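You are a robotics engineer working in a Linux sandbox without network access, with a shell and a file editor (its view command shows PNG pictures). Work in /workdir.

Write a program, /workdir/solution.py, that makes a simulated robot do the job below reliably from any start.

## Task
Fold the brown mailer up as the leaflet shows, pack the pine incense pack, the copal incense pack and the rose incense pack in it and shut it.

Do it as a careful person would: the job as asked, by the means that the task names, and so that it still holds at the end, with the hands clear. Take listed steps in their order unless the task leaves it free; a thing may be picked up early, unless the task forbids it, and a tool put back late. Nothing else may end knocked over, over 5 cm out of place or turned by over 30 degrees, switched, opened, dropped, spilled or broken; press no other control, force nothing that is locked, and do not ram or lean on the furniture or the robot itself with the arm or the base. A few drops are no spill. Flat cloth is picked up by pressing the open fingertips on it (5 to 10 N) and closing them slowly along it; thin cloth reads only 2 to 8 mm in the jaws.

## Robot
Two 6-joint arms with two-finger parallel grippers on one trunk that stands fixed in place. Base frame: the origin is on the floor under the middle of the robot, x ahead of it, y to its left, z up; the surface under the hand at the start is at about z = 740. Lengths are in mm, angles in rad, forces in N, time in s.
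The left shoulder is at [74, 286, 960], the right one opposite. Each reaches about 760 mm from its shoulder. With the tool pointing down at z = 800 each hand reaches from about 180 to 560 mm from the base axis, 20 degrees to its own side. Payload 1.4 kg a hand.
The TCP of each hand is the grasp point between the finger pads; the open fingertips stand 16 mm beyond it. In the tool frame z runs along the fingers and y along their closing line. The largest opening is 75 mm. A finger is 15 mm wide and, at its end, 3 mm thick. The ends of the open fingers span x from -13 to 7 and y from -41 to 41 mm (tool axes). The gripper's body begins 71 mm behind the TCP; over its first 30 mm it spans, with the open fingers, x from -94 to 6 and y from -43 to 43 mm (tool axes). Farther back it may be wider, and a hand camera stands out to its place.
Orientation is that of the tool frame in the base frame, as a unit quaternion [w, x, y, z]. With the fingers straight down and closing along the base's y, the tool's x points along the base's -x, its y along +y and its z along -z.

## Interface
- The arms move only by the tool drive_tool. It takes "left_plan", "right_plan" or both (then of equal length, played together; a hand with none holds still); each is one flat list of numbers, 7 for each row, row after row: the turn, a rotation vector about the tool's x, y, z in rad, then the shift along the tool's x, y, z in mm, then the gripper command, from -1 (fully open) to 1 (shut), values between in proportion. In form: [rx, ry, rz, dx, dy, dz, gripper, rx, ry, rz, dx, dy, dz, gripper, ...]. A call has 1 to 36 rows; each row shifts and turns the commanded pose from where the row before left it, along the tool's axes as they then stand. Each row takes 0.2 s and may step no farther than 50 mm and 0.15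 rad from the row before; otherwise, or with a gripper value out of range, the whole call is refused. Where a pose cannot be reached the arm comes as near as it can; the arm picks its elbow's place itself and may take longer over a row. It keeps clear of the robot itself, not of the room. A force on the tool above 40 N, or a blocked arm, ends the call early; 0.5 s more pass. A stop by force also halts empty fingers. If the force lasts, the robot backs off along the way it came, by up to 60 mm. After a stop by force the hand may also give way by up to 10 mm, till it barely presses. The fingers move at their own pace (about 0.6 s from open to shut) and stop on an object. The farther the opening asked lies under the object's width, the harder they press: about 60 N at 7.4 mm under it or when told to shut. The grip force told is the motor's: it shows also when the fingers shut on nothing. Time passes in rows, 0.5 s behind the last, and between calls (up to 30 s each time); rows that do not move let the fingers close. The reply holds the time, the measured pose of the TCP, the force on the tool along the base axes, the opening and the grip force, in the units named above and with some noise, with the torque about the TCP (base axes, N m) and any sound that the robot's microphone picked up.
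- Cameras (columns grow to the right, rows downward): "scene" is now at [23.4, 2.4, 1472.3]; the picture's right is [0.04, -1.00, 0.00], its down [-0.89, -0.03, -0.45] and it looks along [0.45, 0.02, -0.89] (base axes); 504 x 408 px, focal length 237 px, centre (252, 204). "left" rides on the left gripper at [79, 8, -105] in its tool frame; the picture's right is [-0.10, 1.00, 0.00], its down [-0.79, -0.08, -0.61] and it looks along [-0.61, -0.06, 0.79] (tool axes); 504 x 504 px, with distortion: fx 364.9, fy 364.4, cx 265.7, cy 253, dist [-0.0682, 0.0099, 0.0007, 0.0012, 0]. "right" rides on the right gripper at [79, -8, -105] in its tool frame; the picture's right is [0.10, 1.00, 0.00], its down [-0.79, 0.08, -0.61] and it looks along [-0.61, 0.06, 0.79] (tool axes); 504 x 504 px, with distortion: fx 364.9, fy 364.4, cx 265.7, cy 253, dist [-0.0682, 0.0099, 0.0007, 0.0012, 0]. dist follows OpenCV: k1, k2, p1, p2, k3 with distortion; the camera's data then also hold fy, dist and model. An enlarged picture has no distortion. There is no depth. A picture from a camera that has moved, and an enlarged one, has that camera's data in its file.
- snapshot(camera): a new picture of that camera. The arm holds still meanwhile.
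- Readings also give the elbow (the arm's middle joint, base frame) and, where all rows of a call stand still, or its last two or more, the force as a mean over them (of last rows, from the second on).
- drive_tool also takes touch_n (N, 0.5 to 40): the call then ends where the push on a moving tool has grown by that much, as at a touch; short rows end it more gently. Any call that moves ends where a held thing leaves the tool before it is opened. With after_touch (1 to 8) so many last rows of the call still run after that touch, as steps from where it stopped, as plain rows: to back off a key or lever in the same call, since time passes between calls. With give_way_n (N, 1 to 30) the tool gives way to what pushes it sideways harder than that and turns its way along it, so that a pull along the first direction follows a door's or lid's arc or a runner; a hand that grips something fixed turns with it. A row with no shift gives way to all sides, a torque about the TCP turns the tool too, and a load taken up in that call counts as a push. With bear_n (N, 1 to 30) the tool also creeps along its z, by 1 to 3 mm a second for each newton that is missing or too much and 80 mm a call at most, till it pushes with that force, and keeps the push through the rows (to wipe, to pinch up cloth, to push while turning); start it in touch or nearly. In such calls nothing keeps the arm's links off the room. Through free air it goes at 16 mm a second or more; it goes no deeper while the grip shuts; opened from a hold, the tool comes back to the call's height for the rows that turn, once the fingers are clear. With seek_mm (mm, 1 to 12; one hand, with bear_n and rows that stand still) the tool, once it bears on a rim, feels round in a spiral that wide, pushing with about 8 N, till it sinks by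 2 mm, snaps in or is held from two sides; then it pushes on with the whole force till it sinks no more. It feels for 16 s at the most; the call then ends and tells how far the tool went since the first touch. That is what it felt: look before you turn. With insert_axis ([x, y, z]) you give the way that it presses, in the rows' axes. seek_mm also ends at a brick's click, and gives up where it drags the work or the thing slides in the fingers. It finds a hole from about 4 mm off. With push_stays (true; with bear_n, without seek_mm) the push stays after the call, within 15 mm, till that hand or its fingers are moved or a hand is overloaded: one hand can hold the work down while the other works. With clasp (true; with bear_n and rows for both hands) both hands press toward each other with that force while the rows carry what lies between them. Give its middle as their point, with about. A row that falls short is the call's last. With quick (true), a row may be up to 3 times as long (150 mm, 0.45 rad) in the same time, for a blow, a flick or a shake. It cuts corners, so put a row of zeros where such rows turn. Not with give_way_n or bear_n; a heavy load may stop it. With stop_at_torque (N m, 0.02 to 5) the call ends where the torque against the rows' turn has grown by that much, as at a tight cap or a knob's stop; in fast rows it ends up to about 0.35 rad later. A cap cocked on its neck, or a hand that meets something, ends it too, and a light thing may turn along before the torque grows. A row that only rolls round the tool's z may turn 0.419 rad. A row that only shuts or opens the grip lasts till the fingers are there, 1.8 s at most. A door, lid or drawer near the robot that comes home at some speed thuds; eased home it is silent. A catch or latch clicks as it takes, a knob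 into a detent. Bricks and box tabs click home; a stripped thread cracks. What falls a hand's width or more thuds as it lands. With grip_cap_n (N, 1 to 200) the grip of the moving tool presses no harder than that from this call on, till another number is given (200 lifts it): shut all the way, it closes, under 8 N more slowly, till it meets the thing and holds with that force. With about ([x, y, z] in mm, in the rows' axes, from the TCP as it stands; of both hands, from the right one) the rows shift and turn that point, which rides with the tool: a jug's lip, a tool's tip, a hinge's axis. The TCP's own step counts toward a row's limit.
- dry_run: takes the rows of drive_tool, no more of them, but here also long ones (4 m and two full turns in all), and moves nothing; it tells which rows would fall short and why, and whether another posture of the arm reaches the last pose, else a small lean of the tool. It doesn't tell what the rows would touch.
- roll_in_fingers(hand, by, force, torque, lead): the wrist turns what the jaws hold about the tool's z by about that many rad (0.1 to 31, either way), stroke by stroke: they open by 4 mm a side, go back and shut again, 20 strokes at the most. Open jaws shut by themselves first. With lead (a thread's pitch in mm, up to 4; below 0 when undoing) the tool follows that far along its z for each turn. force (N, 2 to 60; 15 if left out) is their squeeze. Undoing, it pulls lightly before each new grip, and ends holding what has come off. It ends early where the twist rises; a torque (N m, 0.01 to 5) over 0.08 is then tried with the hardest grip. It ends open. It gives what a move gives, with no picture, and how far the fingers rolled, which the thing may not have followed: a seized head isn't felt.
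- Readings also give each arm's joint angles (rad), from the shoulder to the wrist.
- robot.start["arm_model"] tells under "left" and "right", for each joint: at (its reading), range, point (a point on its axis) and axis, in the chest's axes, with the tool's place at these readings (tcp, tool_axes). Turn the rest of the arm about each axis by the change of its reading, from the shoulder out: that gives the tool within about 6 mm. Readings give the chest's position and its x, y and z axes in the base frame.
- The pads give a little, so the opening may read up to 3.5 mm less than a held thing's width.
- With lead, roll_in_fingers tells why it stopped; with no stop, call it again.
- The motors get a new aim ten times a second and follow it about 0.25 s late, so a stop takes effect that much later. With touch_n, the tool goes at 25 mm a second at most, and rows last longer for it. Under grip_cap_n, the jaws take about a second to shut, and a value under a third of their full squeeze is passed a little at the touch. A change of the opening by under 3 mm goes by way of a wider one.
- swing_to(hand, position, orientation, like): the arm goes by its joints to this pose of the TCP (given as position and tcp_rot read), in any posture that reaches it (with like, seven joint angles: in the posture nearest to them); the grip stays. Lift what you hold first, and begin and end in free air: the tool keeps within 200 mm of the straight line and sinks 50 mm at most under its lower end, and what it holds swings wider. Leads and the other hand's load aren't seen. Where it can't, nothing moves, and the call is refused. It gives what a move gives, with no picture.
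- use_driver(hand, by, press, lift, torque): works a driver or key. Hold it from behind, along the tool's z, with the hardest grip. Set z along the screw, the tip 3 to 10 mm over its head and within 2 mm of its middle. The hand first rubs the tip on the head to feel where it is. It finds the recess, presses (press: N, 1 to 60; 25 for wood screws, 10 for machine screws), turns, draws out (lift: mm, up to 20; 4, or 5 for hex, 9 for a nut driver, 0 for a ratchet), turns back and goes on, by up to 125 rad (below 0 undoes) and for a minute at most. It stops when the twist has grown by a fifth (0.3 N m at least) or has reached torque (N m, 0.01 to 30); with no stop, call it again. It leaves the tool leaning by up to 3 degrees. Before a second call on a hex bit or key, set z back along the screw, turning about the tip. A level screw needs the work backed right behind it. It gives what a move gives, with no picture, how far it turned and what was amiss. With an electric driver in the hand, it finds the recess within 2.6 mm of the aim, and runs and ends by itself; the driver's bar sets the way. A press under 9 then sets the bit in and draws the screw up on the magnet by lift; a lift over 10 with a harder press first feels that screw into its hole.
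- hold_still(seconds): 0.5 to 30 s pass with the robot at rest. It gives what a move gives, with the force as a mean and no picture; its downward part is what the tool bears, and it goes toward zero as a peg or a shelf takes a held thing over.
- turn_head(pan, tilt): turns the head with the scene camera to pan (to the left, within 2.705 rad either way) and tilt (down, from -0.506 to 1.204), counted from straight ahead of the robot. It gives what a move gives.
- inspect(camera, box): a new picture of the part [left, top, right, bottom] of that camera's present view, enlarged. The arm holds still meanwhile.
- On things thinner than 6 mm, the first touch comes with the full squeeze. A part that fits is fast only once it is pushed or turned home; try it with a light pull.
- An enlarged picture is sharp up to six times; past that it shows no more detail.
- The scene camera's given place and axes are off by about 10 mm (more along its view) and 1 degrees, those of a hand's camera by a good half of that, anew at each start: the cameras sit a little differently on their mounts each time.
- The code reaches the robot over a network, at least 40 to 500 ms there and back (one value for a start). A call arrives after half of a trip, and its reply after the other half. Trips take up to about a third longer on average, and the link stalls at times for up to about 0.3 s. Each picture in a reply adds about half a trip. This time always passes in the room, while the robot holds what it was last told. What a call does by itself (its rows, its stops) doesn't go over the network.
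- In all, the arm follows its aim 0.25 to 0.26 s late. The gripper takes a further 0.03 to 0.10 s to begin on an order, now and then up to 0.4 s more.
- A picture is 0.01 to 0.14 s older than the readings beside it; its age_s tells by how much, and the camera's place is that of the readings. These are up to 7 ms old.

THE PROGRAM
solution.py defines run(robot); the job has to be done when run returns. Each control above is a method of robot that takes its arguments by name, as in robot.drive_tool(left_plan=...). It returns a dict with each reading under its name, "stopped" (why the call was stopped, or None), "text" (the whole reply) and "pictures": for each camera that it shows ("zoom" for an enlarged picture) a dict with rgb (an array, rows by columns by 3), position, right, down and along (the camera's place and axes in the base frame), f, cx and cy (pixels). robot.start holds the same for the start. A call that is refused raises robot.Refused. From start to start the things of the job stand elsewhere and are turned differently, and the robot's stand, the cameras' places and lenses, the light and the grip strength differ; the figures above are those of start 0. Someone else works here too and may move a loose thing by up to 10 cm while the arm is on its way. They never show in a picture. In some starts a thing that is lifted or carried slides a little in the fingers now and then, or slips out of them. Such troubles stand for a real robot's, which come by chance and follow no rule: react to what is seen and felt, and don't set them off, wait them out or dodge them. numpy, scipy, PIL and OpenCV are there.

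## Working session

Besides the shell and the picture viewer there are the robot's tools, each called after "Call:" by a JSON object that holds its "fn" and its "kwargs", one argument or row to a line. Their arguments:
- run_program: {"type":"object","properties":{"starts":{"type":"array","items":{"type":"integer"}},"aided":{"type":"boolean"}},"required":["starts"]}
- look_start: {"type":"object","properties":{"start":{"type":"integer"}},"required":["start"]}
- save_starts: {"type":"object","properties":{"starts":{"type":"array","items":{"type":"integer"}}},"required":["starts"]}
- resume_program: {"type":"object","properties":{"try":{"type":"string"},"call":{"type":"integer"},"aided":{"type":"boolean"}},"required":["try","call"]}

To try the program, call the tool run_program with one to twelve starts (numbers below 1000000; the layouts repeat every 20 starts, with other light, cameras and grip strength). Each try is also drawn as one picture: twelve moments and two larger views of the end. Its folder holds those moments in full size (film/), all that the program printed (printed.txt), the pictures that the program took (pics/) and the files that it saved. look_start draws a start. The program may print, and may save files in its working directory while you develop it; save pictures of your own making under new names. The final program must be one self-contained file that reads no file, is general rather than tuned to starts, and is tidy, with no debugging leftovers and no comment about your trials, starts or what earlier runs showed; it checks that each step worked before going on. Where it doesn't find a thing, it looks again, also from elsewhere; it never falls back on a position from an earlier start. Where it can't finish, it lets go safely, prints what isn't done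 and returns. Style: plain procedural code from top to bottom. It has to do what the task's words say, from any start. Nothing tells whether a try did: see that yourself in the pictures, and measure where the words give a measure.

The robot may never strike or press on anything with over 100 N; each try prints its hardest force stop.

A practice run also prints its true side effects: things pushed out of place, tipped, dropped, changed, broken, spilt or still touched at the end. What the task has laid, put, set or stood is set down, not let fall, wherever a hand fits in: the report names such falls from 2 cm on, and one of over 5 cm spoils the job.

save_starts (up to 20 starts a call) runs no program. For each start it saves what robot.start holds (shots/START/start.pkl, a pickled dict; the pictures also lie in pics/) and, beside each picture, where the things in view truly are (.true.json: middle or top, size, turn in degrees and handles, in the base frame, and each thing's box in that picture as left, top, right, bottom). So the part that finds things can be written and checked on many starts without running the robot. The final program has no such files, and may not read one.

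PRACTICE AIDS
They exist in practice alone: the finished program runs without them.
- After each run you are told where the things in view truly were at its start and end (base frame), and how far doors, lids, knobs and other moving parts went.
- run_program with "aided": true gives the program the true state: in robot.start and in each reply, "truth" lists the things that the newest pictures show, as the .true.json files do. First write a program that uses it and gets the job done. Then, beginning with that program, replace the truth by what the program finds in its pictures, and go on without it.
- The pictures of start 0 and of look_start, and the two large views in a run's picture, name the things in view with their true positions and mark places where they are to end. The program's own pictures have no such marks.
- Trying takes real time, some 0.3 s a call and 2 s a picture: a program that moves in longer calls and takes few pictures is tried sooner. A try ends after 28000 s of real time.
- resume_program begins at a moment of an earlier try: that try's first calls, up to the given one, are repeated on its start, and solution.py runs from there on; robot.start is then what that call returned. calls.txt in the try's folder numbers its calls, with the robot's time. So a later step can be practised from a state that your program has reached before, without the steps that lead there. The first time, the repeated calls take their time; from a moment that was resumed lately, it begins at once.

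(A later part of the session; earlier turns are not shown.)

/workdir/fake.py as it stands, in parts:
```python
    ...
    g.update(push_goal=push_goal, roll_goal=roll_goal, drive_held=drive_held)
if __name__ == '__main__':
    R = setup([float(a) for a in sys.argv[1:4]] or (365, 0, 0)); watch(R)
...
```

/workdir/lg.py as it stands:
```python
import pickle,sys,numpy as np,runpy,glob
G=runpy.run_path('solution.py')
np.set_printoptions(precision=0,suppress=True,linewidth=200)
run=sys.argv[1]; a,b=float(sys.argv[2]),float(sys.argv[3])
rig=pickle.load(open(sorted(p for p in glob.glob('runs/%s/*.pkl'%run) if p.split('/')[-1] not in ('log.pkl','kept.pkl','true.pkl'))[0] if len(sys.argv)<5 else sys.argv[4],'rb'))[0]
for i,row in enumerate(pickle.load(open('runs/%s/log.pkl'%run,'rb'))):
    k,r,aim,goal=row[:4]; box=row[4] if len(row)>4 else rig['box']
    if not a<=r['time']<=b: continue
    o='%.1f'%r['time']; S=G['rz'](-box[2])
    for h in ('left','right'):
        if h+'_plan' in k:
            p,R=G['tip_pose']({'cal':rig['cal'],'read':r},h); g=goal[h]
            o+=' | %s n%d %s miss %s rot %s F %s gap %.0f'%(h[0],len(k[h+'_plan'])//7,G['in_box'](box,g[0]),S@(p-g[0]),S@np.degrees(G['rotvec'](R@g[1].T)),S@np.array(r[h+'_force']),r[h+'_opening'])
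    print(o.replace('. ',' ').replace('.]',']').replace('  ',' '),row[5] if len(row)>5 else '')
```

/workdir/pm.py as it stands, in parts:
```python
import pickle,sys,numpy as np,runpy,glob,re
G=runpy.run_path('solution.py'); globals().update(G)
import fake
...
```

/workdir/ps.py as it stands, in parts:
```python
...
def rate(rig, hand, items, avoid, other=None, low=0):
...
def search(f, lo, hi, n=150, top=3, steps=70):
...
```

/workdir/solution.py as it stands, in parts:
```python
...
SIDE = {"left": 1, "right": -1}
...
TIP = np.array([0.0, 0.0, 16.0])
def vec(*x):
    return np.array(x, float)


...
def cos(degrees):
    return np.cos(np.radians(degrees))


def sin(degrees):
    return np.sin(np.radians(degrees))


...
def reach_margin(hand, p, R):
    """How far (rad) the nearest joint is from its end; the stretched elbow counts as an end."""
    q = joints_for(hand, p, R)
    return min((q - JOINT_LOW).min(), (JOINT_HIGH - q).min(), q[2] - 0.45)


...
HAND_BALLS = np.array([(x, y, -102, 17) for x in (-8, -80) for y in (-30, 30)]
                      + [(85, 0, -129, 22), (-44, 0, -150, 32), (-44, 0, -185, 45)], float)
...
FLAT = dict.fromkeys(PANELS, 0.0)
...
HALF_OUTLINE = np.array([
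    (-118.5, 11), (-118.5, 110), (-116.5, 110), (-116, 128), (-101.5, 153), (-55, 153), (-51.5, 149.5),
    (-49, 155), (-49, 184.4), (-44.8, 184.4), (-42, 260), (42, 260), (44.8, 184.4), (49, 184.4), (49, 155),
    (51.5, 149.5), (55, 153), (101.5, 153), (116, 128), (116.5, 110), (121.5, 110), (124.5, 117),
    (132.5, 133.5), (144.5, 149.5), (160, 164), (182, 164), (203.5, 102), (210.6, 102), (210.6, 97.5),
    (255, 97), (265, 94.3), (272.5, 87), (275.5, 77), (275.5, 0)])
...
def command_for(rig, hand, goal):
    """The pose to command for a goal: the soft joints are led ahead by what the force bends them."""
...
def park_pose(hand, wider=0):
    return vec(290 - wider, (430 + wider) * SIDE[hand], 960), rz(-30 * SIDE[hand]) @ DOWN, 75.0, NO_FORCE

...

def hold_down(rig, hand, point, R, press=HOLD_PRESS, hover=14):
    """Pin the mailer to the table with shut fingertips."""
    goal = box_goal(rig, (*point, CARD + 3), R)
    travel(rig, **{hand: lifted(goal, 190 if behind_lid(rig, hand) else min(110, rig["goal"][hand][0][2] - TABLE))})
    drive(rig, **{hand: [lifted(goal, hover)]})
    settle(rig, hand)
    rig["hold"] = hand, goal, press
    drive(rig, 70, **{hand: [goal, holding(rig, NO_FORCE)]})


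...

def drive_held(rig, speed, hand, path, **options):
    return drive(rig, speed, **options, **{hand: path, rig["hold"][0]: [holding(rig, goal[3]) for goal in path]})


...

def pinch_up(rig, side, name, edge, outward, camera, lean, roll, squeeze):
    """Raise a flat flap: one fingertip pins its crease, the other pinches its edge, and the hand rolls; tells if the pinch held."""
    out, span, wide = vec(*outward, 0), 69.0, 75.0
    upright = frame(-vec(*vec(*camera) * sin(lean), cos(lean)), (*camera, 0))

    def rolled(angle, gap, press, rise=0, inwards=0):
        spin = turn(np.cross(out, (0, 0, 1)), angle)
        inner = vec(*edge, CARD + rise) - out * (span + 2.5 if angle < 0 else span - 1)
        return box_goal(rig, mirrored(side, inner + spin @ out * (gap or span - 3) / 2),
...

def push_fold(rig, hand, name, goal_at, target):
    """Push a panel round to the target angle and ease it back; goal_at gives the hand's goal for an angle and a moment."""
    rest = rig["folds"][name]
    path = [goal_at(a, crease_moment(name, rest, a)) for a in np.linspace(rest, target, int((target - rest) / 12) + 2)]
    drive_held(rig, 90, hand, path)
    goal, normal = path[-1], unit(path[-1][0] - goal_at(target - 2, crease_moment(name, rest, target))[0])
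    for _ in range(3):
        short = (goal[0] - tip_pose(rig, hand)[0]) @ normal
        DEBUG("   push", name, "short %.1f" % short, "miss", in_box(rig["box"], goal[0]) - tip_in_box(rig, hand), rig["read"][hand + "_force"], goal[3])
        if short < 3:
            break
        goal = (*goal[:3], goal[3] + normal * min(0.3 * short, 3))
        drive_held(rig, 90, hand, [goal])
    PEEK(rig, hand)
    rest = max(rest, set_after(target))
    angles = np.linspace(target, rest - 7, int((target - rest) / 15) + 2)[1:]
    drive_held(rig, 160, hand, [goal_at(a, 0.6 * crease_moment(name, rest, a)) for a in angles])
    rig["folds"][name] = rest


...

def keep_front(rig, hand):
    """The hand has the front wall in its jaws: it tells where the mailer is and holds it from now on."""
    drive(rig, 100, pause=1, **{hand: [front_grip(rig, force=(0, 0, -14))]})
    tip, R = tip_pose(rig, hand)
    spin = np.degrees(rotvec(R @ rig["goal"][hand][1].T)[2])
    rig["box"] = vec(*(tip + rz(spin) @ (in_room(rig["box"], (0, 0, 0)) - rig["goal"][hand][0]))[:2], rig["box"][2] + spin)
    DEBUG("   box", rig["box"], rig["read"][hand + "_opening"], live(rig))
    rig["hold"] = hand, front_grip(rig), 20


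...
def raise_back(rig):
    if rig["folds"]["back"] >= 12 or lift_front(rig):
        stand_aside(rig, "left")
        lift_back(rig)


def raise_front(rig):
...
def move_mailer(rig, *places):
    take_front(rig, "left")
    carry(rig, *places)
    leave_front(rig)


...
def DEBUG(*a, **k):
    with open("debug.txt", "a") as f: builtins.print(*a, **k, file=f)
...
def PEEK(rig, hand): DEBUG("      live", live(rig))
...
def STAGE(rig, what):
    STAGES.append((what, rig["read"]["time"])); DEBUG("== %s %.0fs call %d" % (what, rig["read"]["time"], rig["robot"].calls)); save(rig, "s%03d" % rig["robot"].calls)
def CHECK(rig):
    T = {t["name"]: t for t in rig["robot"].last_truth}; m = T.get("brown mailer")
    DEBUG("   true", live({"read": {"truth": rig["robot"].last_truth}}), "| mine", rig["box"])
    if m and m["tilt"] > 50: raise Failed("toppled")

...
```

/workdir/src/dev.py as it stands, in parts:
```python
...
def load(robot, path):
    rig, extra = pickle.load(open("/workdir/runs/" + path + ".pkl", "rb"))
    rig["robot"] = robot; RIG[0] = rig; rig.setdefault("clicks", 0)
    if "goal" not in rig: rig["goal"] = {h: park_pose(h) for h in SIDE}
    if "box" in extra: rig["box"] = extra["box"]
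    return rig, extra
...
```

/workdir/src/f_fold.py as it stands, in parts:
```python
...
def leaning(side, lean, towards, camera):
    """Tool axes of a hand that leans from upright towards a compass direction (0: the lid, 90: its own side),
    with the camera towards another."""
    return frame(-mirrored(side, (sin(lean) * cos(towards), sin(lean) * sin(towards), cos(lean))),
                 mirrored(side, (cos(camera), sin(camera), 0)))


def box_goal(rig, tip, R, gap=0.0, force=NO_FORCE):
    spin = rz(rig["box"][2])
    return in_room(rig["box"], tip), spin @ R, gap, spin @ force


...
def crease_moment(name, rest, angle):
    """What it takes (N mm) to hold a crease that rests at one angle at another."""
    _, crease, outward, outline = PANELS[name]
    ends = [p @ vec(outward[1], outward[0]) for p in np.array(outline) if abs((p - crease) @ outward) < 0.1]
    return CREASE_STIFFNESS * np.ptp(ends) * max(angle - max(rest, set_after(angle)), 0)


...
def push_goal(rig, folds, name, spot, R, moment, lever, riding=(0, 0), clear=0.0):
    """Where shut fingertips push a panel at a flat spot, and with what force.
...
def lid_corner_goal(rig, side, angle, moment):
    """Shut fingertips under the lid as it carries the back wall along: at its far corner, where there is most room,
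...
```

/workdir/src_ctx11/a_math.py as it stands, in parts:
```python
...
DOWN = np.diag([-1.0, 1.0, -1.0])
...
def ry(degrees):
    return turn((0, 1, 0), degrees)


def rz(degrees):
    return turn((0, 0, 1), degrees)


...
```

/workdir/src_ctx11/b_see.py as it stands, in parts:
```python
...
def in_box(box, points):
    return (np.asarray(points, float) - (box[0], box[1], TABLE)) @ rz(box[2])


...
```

```bash
cd /workdir && python3 lg.py 069_start12 98 141 | cut -c1-200; python3 - <<'E'
import pickle,numpy as np
np.set_printoptions(precision=2,suppress=True,linewidth=200)
r=pickle.load(open('/workdir/runs/069_start12/s058.pkl','rb'))[0]
for h in r['cal']: print(h,np.degrees(r['cal'][h][:6]),r['cal'][h][13:16])
L=pickle.load(open('/workdir/runs/069_start12/log.pkl','rb'))
for k,r,*_ in L:
    if 'out of reach' in r['text']: print(r['text'],np.reshape(k['right_plan'],(-1,7)))
E
```

```text
103.8 | r n18 [-87 -72 60] miss [1 0 1] rot [ 0 -0 -0] F [-3 0 -1] gap 75 Rfe=1.2 | 310 -29 742 yaw -48 tilt 0
105.2 | r n3 [-85 -62  9] miss [1 2 3] rot [ 0 -0 0] F [ 0 -1 1] gap 75 Lbe=1.0 Rfe=1.2 | 310 -29 742 yaw -48 tilt 0
106.1 | r n1 [-85 -62  9] miss [-1 1 1] rot [ 0 -0 0] F [0 1 1] gap 75 Lbe=1.0 Rfe=1.2 | 310 -29 742 yaw -48 tilt 0
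108.0 | r n8 [-84 -60  1] miss [-3 0 1] rot [0 0 0] F [ 0 -1 24] gap 75 Lbe=1.0 Rfe=1.2 | 310 -29 742 yaw -48 tilt 0
110.2 | r n7 [-89 -73 110] miss [-23  1 -27] rot [ 1 6 -0] F [-0 1 -1] gap 75 Lbe=1.0 Rfe=1.2 | 308 -35 742 yaw -49 tilt 0
114.6 | l n18 [256 245 160] miss [-1 1 0] rot [0 1 0] F [-1 -1 1] gap 18 | r n18 [-208 -252 160] miss [-17  3 -13] rot [0 6 0] F [ 0 -0 -1] gap 75 Rfe=1.2 | 308 -35 742 yaw -49 tilt 0
121.1 | r n18 [-87 -72 60] miss [-26  0 -21] rot [ 1 6 -1] F [ 0 -0 1] gap 75 Lbe=1.0 Rfe=1.2 | 308 -35 742 yaw -49 tilt 0
122.5 | r n3 [-85 -62  9] miss [-30 -2 -2] rot [-0 6 -1] F [-5 -1 23] gap 74 Lbe=1.0 Rfe=1.2 | 308 -35 742 yaw -49 tilt 0
124.6 | r n7 [-111 -76 110] miss [ -5 -1 -21] rot [0 1 1] F [-1 1 -1] gap 75 Lbe=1.0 Rfe=1.2 | 308 -35 742 yaw -49 tilt 0
128.9 | l n18 [254 251 160] miss [ 1 1 -0] rot [-0 0 -0] F [1 0 0] gap 36 | r n18 [-199 -256 160] miss [ 0 -0 -21] rot [0 0 1] F [-1 3 -0] gap 75 Rfe=1.2 | 308 -35 742 yaw -49 tilt 0
135.7 | r n18 [-87 -72 60] miss [ -1  3 -15] rot [ 1 -0 0] F [ 3 -0 -2] gap 75 Rfe=1.2 | 308 -35 742 yaw -49 tilt 0
137.0 | r n3 [-85 -62  9] miss [-2 2 -5] rot [ 0 -0 0] F [-2 -1 14] gap 75 Lbe=1.0 Rfe=1.2 | 308 -35 742 yaw -49 tilt 0
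137.9 | r n1 [-85 -62  9] miss [-2 2 -5] rot [ 0 -0 0] F [-2 -0 11] gap 75 Lbe=1.0 Rfe=1.2 | 308 -35 742 yaw -49 tilt 0
139.6 | r n8 [-84 -60  1] miss [-5 -1 -2] rot [0 1 0] F [-3 2 30] gap 75 Lbe=1.0 Rfe=1.2 | 308 -35 742 yaw -49 tilt 0
left [ 0.22 -0.69  0.58 -2.41 -0.7   0.69] [-6.96 -1.47  1.34]
right [ 0.25 -0.12 -0.28  0.84 -0.56 -3.93] [ 6.96  1.47 -0.36]
time: 108.0
left_position: [333.5, 321.5, 914.6]
left_tcp_rot: [-0.015, -0.004, 0.983, -0.182]
left_force: [-0.6, -1.2, 0.2]
left_ft_torque: [0.03, -0.04, -0.01]
left_opening: 0.0
left_grasp_force: 41.7
left_joint angles: [-0.246, 0.304, 0.0, 1.787, 1.173, 1.223, -0.26]
left_elbow: [156.0, 323.9, 1212.0]
right_position: [283.6, -135.7, 757.9]
right_tcp_rot: [-0.063, 0.898, -0.427, -0.088]
right_force: [0.7, -0.3, 24.4]
right_ft_torque: [-0.63, 0.69, 0.05]
right_opening: 74.6
right_grasp_force: 0.0
right_joint angles: [0.661, 0.377, 0.0, 2.363, 0.368, 1.356, -1.588]
right_elbow: [151.9, -228.0, 1205.9]
right hand out of reach, approached as far as the arm can: row 6 (row 6: the arm would meet the robot's body; short by 3.0 mm and 0.017 rad)
right joints allow a turn about the tool's z of: [3.84, 0.0]
chest position: [-0.1, 0.1, 959.9]
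chest axes: [[1.0, 0.0, 0.0002], [0.0, 1.0, -0.0002], [-0.0002, 0.0002, 1.0]]
head pan, tilt: [-0.173, 1.124]
stops so far: 1, the hardest at 40 N [[ -0.    -0.     0.    -0.09   0.23   7.86  -1.  ]
 [ -0.02  -0.     0.01   0.57   7.4    4.29  -1.  ]
 [ -0.02  -0.     0.01   0.58   7.37   4.27  -1.  ]
 [ -0.02  -0.     0.01   0.59   7.35   4.25  -1.  ]
 [ -0.02  -0.     0.01   0.59   7.32   4.23  -1.  ]
 [ -0.02  -0.     0.01   0.6    7.29   4.2   -1.  ]
 [ -0.02  -0.     0.01   0.6    7.27   4.18  -1.  ]
 [  0.11  -0.    -0.04  -2.58 -32.82  -7.3   -1.  ]]
time: 122.5
left_position: [331.2, 328.0, 916.8]
left_tcp_rot: [-0.023, -0.01, 0.982, -0.187]
left_force: [-1.4, -0.8, -0.2]
left_ft_torque: [-0.01, 0.02, 0.02]
left_opening: 18.0
left_grasp_force: 0.1
left_joint angles: [-0.272, 0.318, 0.0, 1.768, 1.203, 1.22, -0.278]
left_elbow: [159.1, 326.9, 1210.9]
right_position: [261.5, -160.6, 761.6]
right_tcp_rot: [-0.018, 0.888, -0.449, -0.104]
right_force: [-3.2, -4.5, 22.7]
right_ft_torque: [0.44, -0.49, -0.04]
right_opening: 74.4
right_grasp_force: 0.0
right_joint angles: [0.644, 0.342, 0.0, 2.396, 0.464, 1.368, -1.567]
right_elbow: [146.9, -235.1, 1209.0]
right hand out of reach, approached as far as the arm can: row 3 (row 3: the arm would meet the robot's body; short by 3.0 mm and 0.0 rad)
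right joints allow a turn about the tool's z of: [3.84, 0.0]
chest position: [-0.2, -0.0, 959.9]
chest axes: [[1.0, 0.0, 0.0003], [0.0, 1.0, 0.0], [-0.0003, 0.0, 1.0]]
head pan, tilt: [-0.173, 1.124]
stops so far: 1, the hardest at 40 N [[-0.   -0.    0.   -0.21  0.45 17.52 -1.  ]
 [-0.   -0.    0.   -0.2   0.48 17.51 -1.  ]
 [-0.   -0.    0.   -0.2   0.51 17.5  -1.  ]]
time: 139.6
left_position: [332.5, 326.3, 916.3]
left_tcp_rot: [-0.021, -0.006, 0.982, -0.187]
left_force: [-0.2, 0.8, 0.1]
left_ft_torque: [0.03, 0.01, -0.02]
left_opening: 36.0
left_grasp_force: 0.0
left_joint angles: [-0.265, 0.318, 0.0, 1.768, 1.197, 1.218, -0.276]
left_elbow: [159.1, 326.9, 1210.9]
right_position: [277.9, -142.4, 754.8]
right_tcp_rot: [-0.057, 0.892, -0.438, -0.09]
right_force: [-3.5, -0.8, 30.5]
right_ft_torque: [-0.08, -0.03, -0.02]
right_opening: 74.9
right_grasp_force: 0.0
right_joint angles: [0.656, 0.374, 0.0, 2.386, 0.36, 1.358, -1.569]
right_elbow: [152.1, -229.1, 1206.0]
right hand out of reach, approached as far as the arm can: row 5 (row 5: the arm would meet the robot's body; short by 4.0 mm and 0.017 rad)
right joints allow a turn about the tool's z of: [3.84, 0.0]
chest position: [-0.2, 0.1, 959.9]
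chest axes: [[1.0, 0.0, 0.0004], [0.0, 1.0, -0.0001], [-0.0004, 0.0001, 1.0]]
head pan, tilt: [-0.173, 1.124]
stops so far: 1, the hardest at 40 N [[ -0.    -0.     0.    -0.09   0.23   7.86  -1.  ]
 [ -0.02  -0.     0.01   0.66   7.3    4.07  -1.  ]
 [ -0.02  -0.     0.01   0.66   7.28   4.05  -1.  ]
 [ -0.02  -0.     0.01   0.67   7.25   4.03  -1.  ]
 [ -0.02  -0.     0.01   0.67   7.22   4.01  -1.  ]
 [ -0.02  -0.     0.01   0.68   7.2    3.98  -1.  ]
 [ -0.02  -0.     0.01   0.68   7.18   3.96  -1.  ]
 [  0.11  -0.    -0.04  -2.89 -32.92  -7.16  -1.  ]]
```

View /workdir/runs/069_start12/film.png

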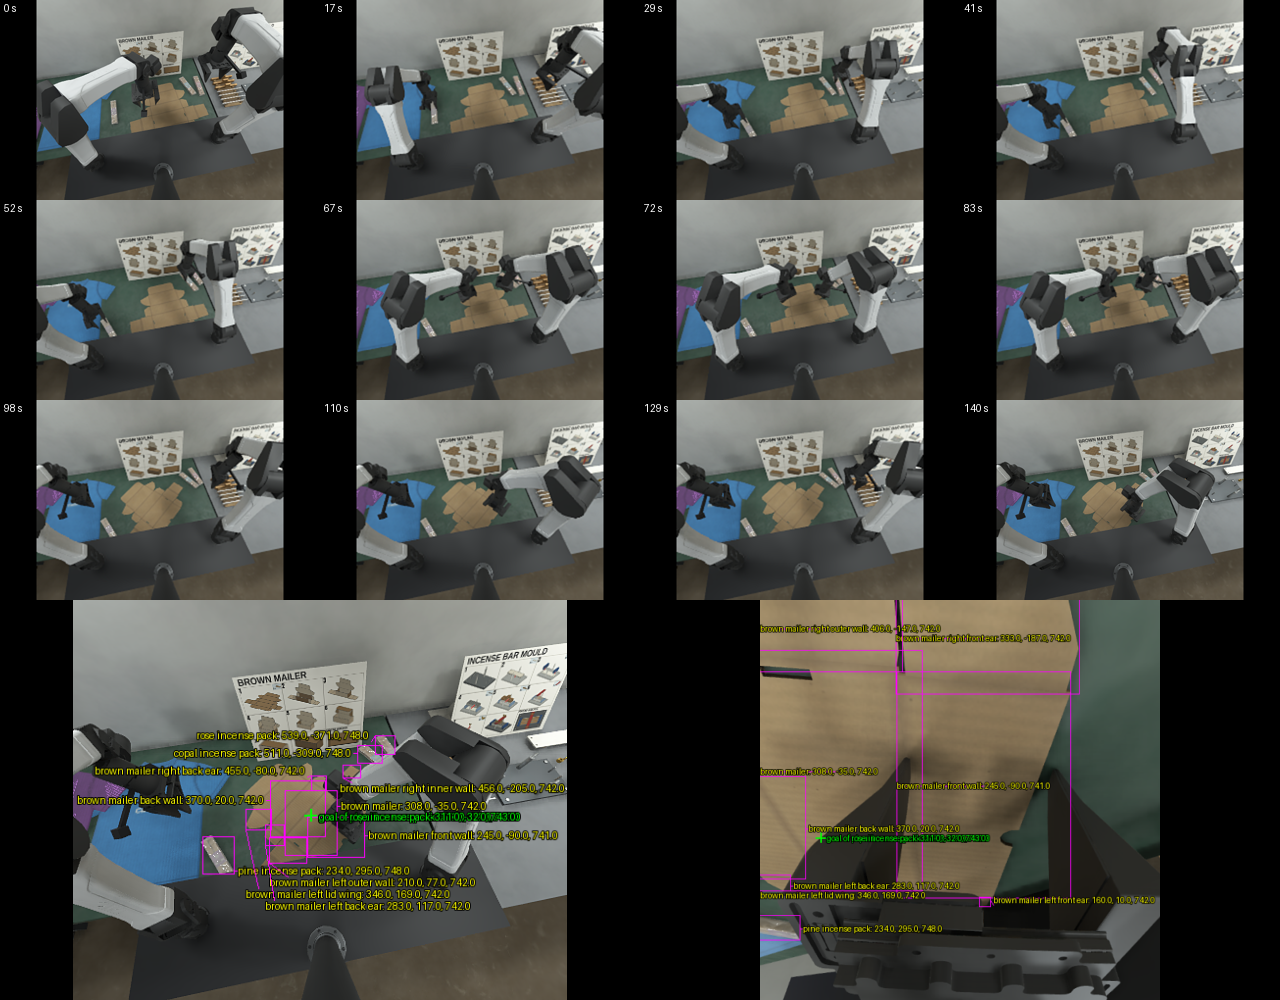

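```bash
cd /workdir && cat > fk2.py <<'E'
"""margins of commanded poses (with force lead) per step: plate, joints"""
import sys, numpy as np, runpy
G=runpy.run_path('solution.py'); g=G['run'].__globals__; globals().update({k:v for k,v in g.items() if k[:2]!='__'})
none=lambda *a,**k: None
M={}
def plate(tip,R):
    x,_,z=(tip+HAND_BALLS[:,:3]@R.T).T
    return (np.maximum(x-162,z-852)-HAND_BALLS[:,3]-(8,8,8,8,0,0,0)).min()
def fdrive(rig,speed=120,pause=0,cap=None,**paths):
    f=sys._getframe(1)
    while f.f_code.co_name in ('settle','drive_held','travel','grip','push_fold','keep_front'): f=f.f_back
    name=f.f_code.co_name+('<'+f.f_back.f_code.co_name+str(f.f_back.f_lineno%100) if f.f_code.co_name in('hold_down','pinch_up') else '')
    for h,path in paths.items():
        for goal in path:
            p,R=command_for(rig,h,goal); m=M.setdefault(name+':'+h[0],[999,999])
            m[0]=min(m[0],plate(p+R@TIP,R)); m[1]=min(m[1],np.degrees(reach_margin(h,p,R)))
        rig['goal'][h]=path[-1]; rig['read'][h+'_opening']=path[-1][2] or (66. if 'pinch' in name else 3.)
g.update(drive=fdrive,tip_pose=lambda rig,h: rig['goal'][h][:2],DEBUG=none,PEEK=none,live=none,CHECK=none,STAGE=none,locate=none,look=none)
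def rig_at(box,**folds):
    return {'box':np.array(box,float),'cal':{h:np.zeros(22) for h in SIDE},'folds':dict(FLAT,**{k.replace('_',' '):v for k,v in folds.items()}),'clicks':0,
            'goal':{h:park_pose(h) for h in SIDE},'trim':{h:np.zeros(3) for h in SIDE},'read':{h+'_force':0 for h in SIDE}}
def show(tag,lim=(24,9)):
    print(tag,'  '.join('%s %.0f/%.0f'%(k,*v) for k,v in M.items() if v[0]<lim[0] or v[1]<lim[1])); M.clear()
if __name__=='__main__':
    for turn_ in (40,48,56,64):
        O=np.r_[HALF_OUTLINE,HALF_OUTLINE*(1,-1)]; ext=(O[:,0]*cos(turn_)-O[:,1]*sin(turn_)).max(); x=578-ext
        for y in (-90,-40,-10,30,70):
            rig=rig_at((x-6,y,turn_)); raise_back(rig); rig['folds'].update(back=52.,front=13.); raise_front(rig)
            move_mailer(rig,rig['box']*(1,1,0),vec(376,y,0)); show('turn %d x %.0f y %d'%(turn_,x,y))
E
python3 fk2.py
```

```text
turn 40 x 313 y -90 pinch_up<lift_front78:r 7/12  hold_down<raise_front42:l 16/27  push_front:r -4/18  push_front:l 2/58  take_front:l 7/-14  carry:l 19/29
turn 40 x 313 y -40 pinch_up<lift_front78:r 8/21  hold_down<raise_front42:l 13/26  push_front:r -4/20  push_front:l 0/48  take_front:l 7/3  carry:l 19/39
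turn 40 x 313 y -10 pinch_up<lift_front78:l 4/29  stand_aside:l 99/6  push_lid_up:l 38/6  hold_down<raise_front42:l 12/25  push_front:r -4/22  push_front:l -1/42  take_front:l 7/9  carry:l 19/43
turn 40 x 313 y 30 pinch_up<lift_front78:l 3/29  stand_aside:l 99/-2  push_lid_up:l 39/-5  hold_down<raise_front42:l 11/23  push_front:r -4/27  push_front:l -4/35  take_front:l 7/14  carry:l 19/48
turn 40 x 313 y 70 pinch_up<lift_front78:l 2/29  stand_aside:l 99/-8  reach_under_lid:l 117/1  push_lid_up:l 39/-14  hold_down<raise_front42:l 9/22  push_front:r -4/25  push_front:l -7/29  take_front:l 7/17  carry:l 19/52
turn 48 x 331 y -90 pinch_up<lift_front78:r 35/-0  hold_down<raise_front42:l 11/27  push_front:l 0/60  take_front:l 15/-13
turn 48 x 331 y -40 hold_down<raise_front42:l 9/26  push_front:l -1/50  take_front:l 15/-3
turn 48 x 331 y -10 pinch_up<lift_front78:l 23/29  hold_down<raise_front42:l 8/25  push_front:l -2/44  take_front:l 15/5
turn 48 x 331 y 30 pinch_up<lift_front78:l 22/29  stand_aside:l 83/5  push_lid_up:l 40/7  hold_down<raise_front42:l 6/24  push_front:l -5/37  take_front:l 15/11
turn 48 x 331 y 70 pinch_up<lift_front78:l 21/29  stand_aside:l 84/-3  push_lid_up:l 41/-4  hold_down<raise_front42:l 5/22  push_front:l -8/31  take_front:l 15/15
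turn 56 x 339 y -90 pinch_up<lift_front78:r 56/-10  hold_down<lift_back8:r 84/6  hold_down<raise_front42:l 2/27  push_front:l -7/61  take_front:l 22/-12
turn 56 x 339 y -40 pinch_up<lift_front78:r 56/-1  hold_down<raise_front42:l -1/26  push_front:l -7/50  take_front:l 22/-13
turn 56 x 339 y -10 hold_down<raise_front42:l -2/25  push_front:l -8/44  take_front:l 22/2
turn 56 x 339 y 30 hold_down<raise_front42:l -4/24  push_front:l -10/37  take_front:l 22/9
turn 56 x 339 y 70 stand_aside:l 76/4  push_lid_up:l 34/7  hold_down<raise_front42:l -6/23  push_front:l -14/32  take_front:l 22/13
turn 64 x 326 y -90 pinch_up<lift_front78:r 58/-18  hold_down<lift_back8:r 82/-1  reach_under_lid:l 5/24  push_lid_up:l 7/9  hold_down<raise_front42:l -24/26  push_front:l -29/59  let_go:l 16/47  take_front:l 10/-12  carry:l 21/20
turn 64 x 326 y -40 pinch_up<lift_front78:r 58/-9  hold_down<lift_back8:r 81/6  reach_under_lid:l 5/30  push_lid_up:l 8/10  hold_down<raise_front42:l -27/25  push_front:l -29/48  let_go:l 16/50  take_front:l 10/-14  carry:l 21/35
turn 64 x 326 y -10 reach_under_lid:l 5/29  push_lid_up:l 9/8  hold_down<raise_front42:l -28/25  push_front:l -30/42  let_go:l 16/46  take_front:l 10/2  carry:l 21/40
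turn 64 x 326 y 30 reach_under_lid:l 5/24  push_lid_up:l 10/8  hold_down<raise_front42:l -31/24  push_front:l -32/34  let_go:l 16/38  take_front:l 10/9  carry:l 21/45
turn 64 x 326 y 70 stand_aside:l 76/7  reach_under_lid:l 5/20  push_lid_up:l 10/10  hold_down<raise_front42:l -33/23  push_front:l -35/28  let_go:l 16/32  take_front:l 10/14  carry:l 21/50
```

```bash
cd /workdir && cat > t.py <<'E'
from ps import *
def f(x):
    o={}
    for box in ((322,-80,48),(320,70,58),(320,-80,58)):
        rig=rig_at(box,back=56)
        for a in (20,70,112):
            folds=dict(rig['folds'],front=a); m=crease_moment('front',13,a)
            push=push_goal(rig,folds,'front',(-118.5,-74),ry(-13)@rz(-90)@DOWN,m,71-23*(a>64),(23,64))
            hold=box_goal(rig,(x[3],x[4],6),leaning("left",x[0],x[1],x[2]),0.); hold=(*hold[:3],vec(-.7*push[3][0],-.7*push[3][1],-23))
            r=rate(rig,'left',[(hold,folds)],['tuck','lid','left wing','back','left back ear','front','left front ear'],other=push); r.pop('pack'); r['plate']-=22
            o={k:min(v,o.get(k,99)) for k,v in r.items()}
    return o
print(f((29,75,80,15,20)))
search(f,(0,-30,-20,-10,-30),(45,120,120,35,60),n=120,top=3,steps=70)
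E
time python3 t.py
```

```text
{'plate': np.float64(-42.197463171792265), 'reach': np.float64(57.684376074039726), 'table': np.float64(25.87963478311167), 'avoid': np.float64(15.77736741389873), 'arms': np.float64(26.389395417159932)}
20 [21. 20. 90.  2.  6.] {'plate': 22, 'reach': 98, 'table': 28, 'avoid': 20, 'arms': 20}
12 [16. 88. 70. 34.  6.] {'plate': 15, 'reach': 92, 'table': 29, 'avoid': 12, 'arms': 12}
14 [ 15. -25.  84.  22.  47.] {'plate': 38, 'reach': 64, 'table': 28, 'avoid': 14, 'arms': 14}
real	0m27.499s
user	0m27.630s
sys	0m0.056s
```

```bash
cd /workdir && python3 lg.py 069_start3 92 120 | cut -c1-250; python3 lg.py 069_start7 105 135 | cut -c1-250; cat > t.py <<'E'
from ps import *
for y in (-80,0,70):
    rig=rig_at((330,y,50),front=12)
    hold=box_goal(rig,(-9,-88,6),leaning("right",43,140,130),0.,vec(0,0,-18))
    print(y,[ (b,{k:round(v) for k,v in rate(rig,'right',[(hold,dict(rig['folds'],back=b,lid=0))],['tuck','lid','right wing','back','right back ear']).items() if k=='avoid'}) for b in (95,100,105,110,115,120)])
    for a in (6,12,20,30,40,50,60,75,90,105,117):
        goal=lid_corner_goal(rig,'left',a,crease_moment('back',6,a))
        r=rate(rig,'left',[(goal,dict(rig['folds'],back=a))],['tuck','lid','left wing','left back ear'],other=hold)
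        if y==0: print('  ',a,in_box(rig['box'],goal[0]),goal[3],{k:round(v) for k,v in r.items()})
E
python3 t.py
```

```text
92.5 | r n4 [-90 -30 28] miss [ 2 -1 2] rot [-0 -0 -0] F [1 0 2] gap 0 F=13.6 | 323 -2 742 yaw -43 tilt 0
93.3 | r n1 [-90 -30 28] miss [ 0 -1 -1] rot [-0 -0 -0] F [0 0 1] gap 0 F=13.6 | 323 -2 742 yaw -43 tilt 0
94.7 | r n4 [-90 -30  6] miss [-3 -1 -1] rot [-0 0 0] F [ 0 -0 10] gap 0 F=9.6 | 323 -3 750 yaw -43 tilt 10
96.5 | l n6 [241 126 110] miss [1 0 2] rot [ 0 -0 0] F [0 1 0] gap 0 F=9.6 | 323 -3 750 yaw -43 tilt 10
97.8 | l n3 [241 126 22] miss [ 3 -1 0] rot [ 0 -0 0] F [-5 1 3] gap 0 F=9.6 | 323 -3 750 yaw -43 tilt 10
98.6 | l n1 [241 126 22] miss [ 1 -1 -0] rot [ 0 -0 0] F [1 0 0] gap 0 F=9.6 | 323 -3 750 yaw -43 tilt 10
100.0 | l n4 [211 84  8] miss [-0 1 -3] rot [0 0 0] F [ 4 -0 -1] gap 0 F=9.6 | 323 -3 750 yaw -43 tilt 10
101.4 | r n4 [-90 -30 40] miss [-2 -0 -4] rot [0 0 0] F [-1 -1 -1] gap 0 F=12.1 | 323 -3 749 yaw -43 tilt 9
103.2 | r n6 [ -9 -88 40] miss [-1 -0 1] rot [-0 0 0] F [-3 3 1] gap 0 F=12.1 | 323 -3 749 yaw -43 tilt 9
104.0 | r n1 [ -9 -88 24] miss [ 1 -1 3] rot [-0 -0 0] F [-1 0 1] gap 0 F=12.1 | 323 -3 749 yaw -43 tilt 9
104.8 | r n1 [ -9 -88 24] miss [ 1 -1 1] rot [-0 -0 0] F [ 2 -0 1] gap 0 F=12.1 | 323 -3 749 yaw -43 tilt 9
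106.8 | r n7 [ -9 -88  6] miss [-2 -3 -2] rot [-1 -0 -0] F [-4 -0 22] gap 0 B=7.9 F=12.1 LID=6.0 TUCK=2.0 | 323 -3 741 yaw -43 tilt 0
112.9 | l n27 [ 5 -15 91] miss [15 -6 -8] rot [ 1 -2 4] F [10 2 5] gap 0 | r n27 [ -9 -88  6] miss [-1 -1 -1] rot [ 0 -1 0] F [-6 -1 21] gap 0 B=106.7 F=12.3 LID=-7.3 TUCK=0.8 | 317 -8 741 yaw -38 tilt 0
113.7 | l n1 [ 5 -15 91] miss [ 5 -0 -13] rot [ 2 -1 3] F [ 7 -1 1] gap 0 | r n1 [ -9 -88  6] miss [-1 -0 -1] rot [ 0 -1 1] F [-8 1 18] gap 0 B=107.1 F=12.4 LID=-8.9 TUCK=0.8 | 309 -17 741 yaw -32 tilt 0
116.2 | l n9 [163 60 118] miss [-4 1 -1] rot [ 0 -0 -0] F [-3 -0 2] gap 0 | r n9 [ -9 -88  6] miss [-3 -0 -2] rot [ 0 -0 -0] F [-3 -1 21] gap 0 B=49.7 F=12.4 TUCK=0.7 | 309 -17 741 yaw -32 tilt 0
117.5 | l n3 [203 135 118] miss [-3 -1 2] rot [-0 -0 0] F [-4 -0 2] gap 0 B=49.7 F=12.4 TUCK=0.7 | 309 -17 741 yaw -32 tilt 0
119.5 | r n7 [ -9 -88 110] miss [-3 1 -5] rot [ 1 0 -0] F [-1 0 -1] gap 0 B=49.6 F=12.4 TUCK=0.7 | 309 -17 741 yaw -32 tilt 0
105.4 | l n15 [232 241 200] miss [ 1 -0 -0] rot [ 0 0 -0] F [-3 2 -1] gap 0 | r n15 [-246 -243 160] miss [ 3 2 -0] rot [-0 -1 0] F [ 1 -2 1] gap 0 TUCK=0.7 | 324 1 741 yaw -35 tilt 0
108.6 | l n3 [284 188 200] miss [ 0 0 -0] rot [ 0 0 -0] F [ 2 -0 1] gap 0 TUCK=0.7 | 324 1 741 yaw -35 tilt 0
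112.2 | r n15 [ -9 -88 110] miss [-1 1 -0] rot [-0 0 -1] F [-2 2 0] gap 0 B=49.4 F=12.7 TUCK=0.7 | 324 1 741 yaw -35 tilt 0
113.6 | r n4 [ -9 -88 24] miss [ 3 -1 2] rot [-0 0 -0] F [-0 -1 1] gap 0 B=49.4 F=12.7 TUCK=0.7 | 324 1 741 yaw -35 tilt 0
114.4 | r n1 [ -9 -88 24] miss [ 2 -0 1] rot [-0 0 -0] F [ 0 -1 1] gap 0 B=49.4 F=12.7 TUCK=0.7 | 324 1 741 yaw -35 tilt 0
116.4 | r n7 [ -9 -88  6] miss [-4 1 -2] rot [ 0 1 -0] F [-2 1 18] gap 0 B=49.4 F=12.7 | 324 1 741 yaw -35 tilt 0
118.9 | l n9 [192 102 123] miss [1 1 1] rot [-0 -1 -0] F [1 0 1] gap 0 B=49.4 F=12.8 TUCK=0.7 | 324 1 741 yaw -35 tilt 0
119.7 | l n1 [192 102 133] miss [-1 1 -3] rot [ 0 -0 -0] F [ 2 0 -2] gap 0 B=49.4 F=12.8 TUCK=0.7 | 324 1 741 yaw -35 tilt 0
120.5 | l n1 [192 102 133] miss [-1 2 -1] rot [ 0 -0 -0] F [ 1 0 -1] gap 0 B=49.4 F=12.8 TUCK=0.7 | 324 1 741 yaw -35 tilt 0
121.9 | l n4 [162 60 119] miss [ 1 -1 1] rot [ 0 0 -0] F [3 0 0] gap 0 B=49.4 F=12.8 TUCK=0.7 | 324 1 741 yaw -35 tilt 0
125.7 | l n16 [ 5 -15 91] miss [10 -2 -4] rot [ 1 -1 2] F [7 1 3] gap 0 | r n16 [ -9 -88  6] miss [-3 3 -1] rot [1 0 0] F [-5 -1 18] gap 0 B=108.0 F=12.9 LID=-6.4 TUCK=0.7 | 314 -8 741 yaw -28 tilt 0
126.5 | l n1 [ 5 -15 91] miss [ 7 -0 -3] rot [ 1 -1 2] F [ 7 -0 -0] gap 0 | r n1 [ -9 -88  6] miss [-3 3 -1] rot [ 1 -0 0] F [-8 -0 17] gap 0 B=108.3 F=12.9 LID=-7.0 TUCK=0.7 | 313 -10 741 yaw -27 tilt 0
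127.3 | l n1 [ 5 -15 91] miss [ 4 0 -4] rot [ 1 -1 1] F [6 2 6] gap 0 | r n1 [ -9 -88  6] miss [-3 3 -1] rot [ 1 -0 0] F [-9 0 18] gap 0 B=108.6 F=12.9 LID=-7.6 TUCK=0.7 | 311 -12 741 yaw -25 tilt 0
129.7 | l n9 [163 60 118] miss [-1 -2 3] rot [ 0 -0 0] F [-3 0 2] gap 0 | r n9 [ -9 -88  6] miss [-6 4 -2] rot [ 1 1 -0] F [-1 -1 19] gap 0 B=55.2 F=12.9 TUCK=0.7 | 311 -12 741 yaw -25 tilt 0
130.9 | l n3 [203 135 118] miss [-1 -2 5] rot [ 0 -0 0] F [-4 -1 2] gap 0 B=55.2 F=12.9 TUCK=0.7 | 311 -12 741 yaw -25 tilt 0
132.9 | r n7 [ -9 -88 110] miss [-2 2 -3] rot [ 1 0 -0] F [ 0 0 -2] gap 0 B=55.0 F=12.9 TUCK=0.7 | 311 -11 741 yaw -25 tilt 0
-80 [(95, {'avoid': 22}), (100, {'avoid': 9}), (105, {'avoid': -3}), (110, {'avoid': -4}), (115, {'avoid': -5}), (120, {'avoid': -5})]
0 [(95, {'avoid': 22}), (100, {'avoid': 9}), (105, {'avoid': -3}), (110, {'avoid': -4}), (115, {'avoid': -5}), (120, {'avoid': -5})]
   6 [211.2  84.    7.8] [0. 0. 0.] {'plate': 99, 'reach': 60, 'table': 14, 'avoid': -1, 'arms': 99, 'pack': 10}
   12 [209.4  84.   28.2] [-0.1 -0.1  0.4] {'plate': 99, 'reach': 50, 'table': 27, 'avoid': -1, 'arms': 99, 'pack': 13}
   20 [202.9  84.   55.1] [-0.2 -0.3  0.8] {'plate': 99, 'reach': 38, 'table': 44, 'avoid': -1, 'arms': 99, 'pack': 30}
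   30 [188.5  84.   86. ] [-0.6 -0.7  1. ] {'plate': 97, 'reach': 25, 'table': 64, 'avoid': -1, 'arms': 99, 'pack': 50}
   40 [169.7  75.7 111.3] [-0.8 -0.9  1. ] {'plate': 91, 'reach': 24, 'table': 89, 'avoid': -1, 'arms': 99, 'pack': 75}
   50 [146.1  59.2 132.6] [-1.  -1.2  0.8] {'plate': 87, 'reach': 25, 'table': 99, 'avoid': -1, 'arms': 99, 'pack': 96}
   60 [115.9  42.8 133.2] [-1.4 -1.6  0.6] {'plate': 79, 'reach': 30, 'table': 99, 'avoid': -1, 'arms': 99, 'pack': 97}
   75 [ 76.9  18.  123. ] [-2.1 -2.4  0.1] {'plate': 71, 'reach': 40, 'table': 99, 'avoid': -1, 'arms': 99, 'pack': 87}
   90 [ 50.1  -6.8 103.2] [-3.  -3.6 -0.9] {'plate': 68, 'reach': 50, 'table': 81, 'avoid': 2, 'arms': 90, 'pack': 83}
   105 [ 25.  -15.   97.6] [-3.3 -3.9 -2.5] {'plate': 55, 'reach': 58, 'table': 75, 'avoid': 4, 'arms': 68, 'pack': 82}
   117 [  5.  -15.   90.7] [-3.1 -3.7 -4. ] {'plate': 41, 'reach': 49, 'table': 68, 'avoid': 3, 'arms': 55, 'pack': 75}
70 [(95, {'avoid': 22}), (100, {'avoid': 9}), (105, {'avoid': -3}), (110, {'avoid': -4}), (115, {'avoid': -5}), (120, {'avoid': -5})]
```

```bash
cd /workdir; python3 lg.py 069_start5 132 141 | cut -c1-250; python3 lg.py 069_start3 132 140 | cut -c1-250; cat ed.py
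```

```text
133.0 | l n4 [211 84  8] miss [11 17 1] rot [0 1 1] F [ 1 -1 -1] gap 0 F=9.5 Lw=1.2 | 320 28 750 yaw -44 tilt 10
135.5 | l n8 [255 140 110] miss [-1 -1 -5] rot [ 0 -1 -1] F [ 0 -0 -2] gap 18 F=9.5 Lw=1.2 | 320 28 750 yaw -44 tilt 10
137.8 | r n7 [-100 -54 110] miss [-2 1 -3] rot [ 0 1 -0] F [-2 1 -1] gap 18 F=12.3 Lw=1.2 | 324 31 742 yaw -41 tilt 0
133.4 | l n7 [15 20 6] miss [1 2 0] rot [ 0 -0 -0] F [ 0 2 18] gap 0 B=49.6 F=12.4 | 309 -17 741 yaw -32 tilt 0
134.7 | l n7 [ 24 50 110] miss [ -14 -27 -103] rot [-0 1 -1] F [-0 3 17] gap 18 B=49.3 F=12.4 | 309 -16 741 yaw -32 tilt 0
136.5 | r n5 [-293 -191 216] miss [-0 0 -1] rot [ 0 -0 -0] F [ 0 4 -1] gap 18 B=49.3 F=12.4 | 309 -16 741 yaw -32 tilt 0
139.5 | l n12 [305 168 200] miss [ 2 15 10] rot [10 -5 1] F [-4 3 -2] gap 18 | r n12 [-278 -181 160] miss [-3 -3 1] rot [-1 0 0] F [-0 -4 1] gap 18 TUCK=0.7 | 301 38 741 yaw -36 tilt 0
def sub(f, a, b, n=1):
    f='/workdir/src/'+f; s=open(f).read(); assert a in s, (f,a); open(f,'w').write(s.replace(a,b,n))
def fn(f, name, new):
    """replace top-level function"""
    import re
    f='/workdir/src/'+f; s=open(f).read(); m=re.search(r'^def %s\(.*?(?=^\S|\Z)' % name, s[:], re.S|re.M)
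    i=re.search(r'^def %s\(' % name, s, re.M).start(); m=re.search(r'\n\n\n(?=\S)|\n*\Z', s[i:]); j=i+m.start()
    open(f,'w').write(s[:i]+new.strip('\n')+s[j:] if new.strip() else s[:i]+s[j:].lstrip('\n'))
```

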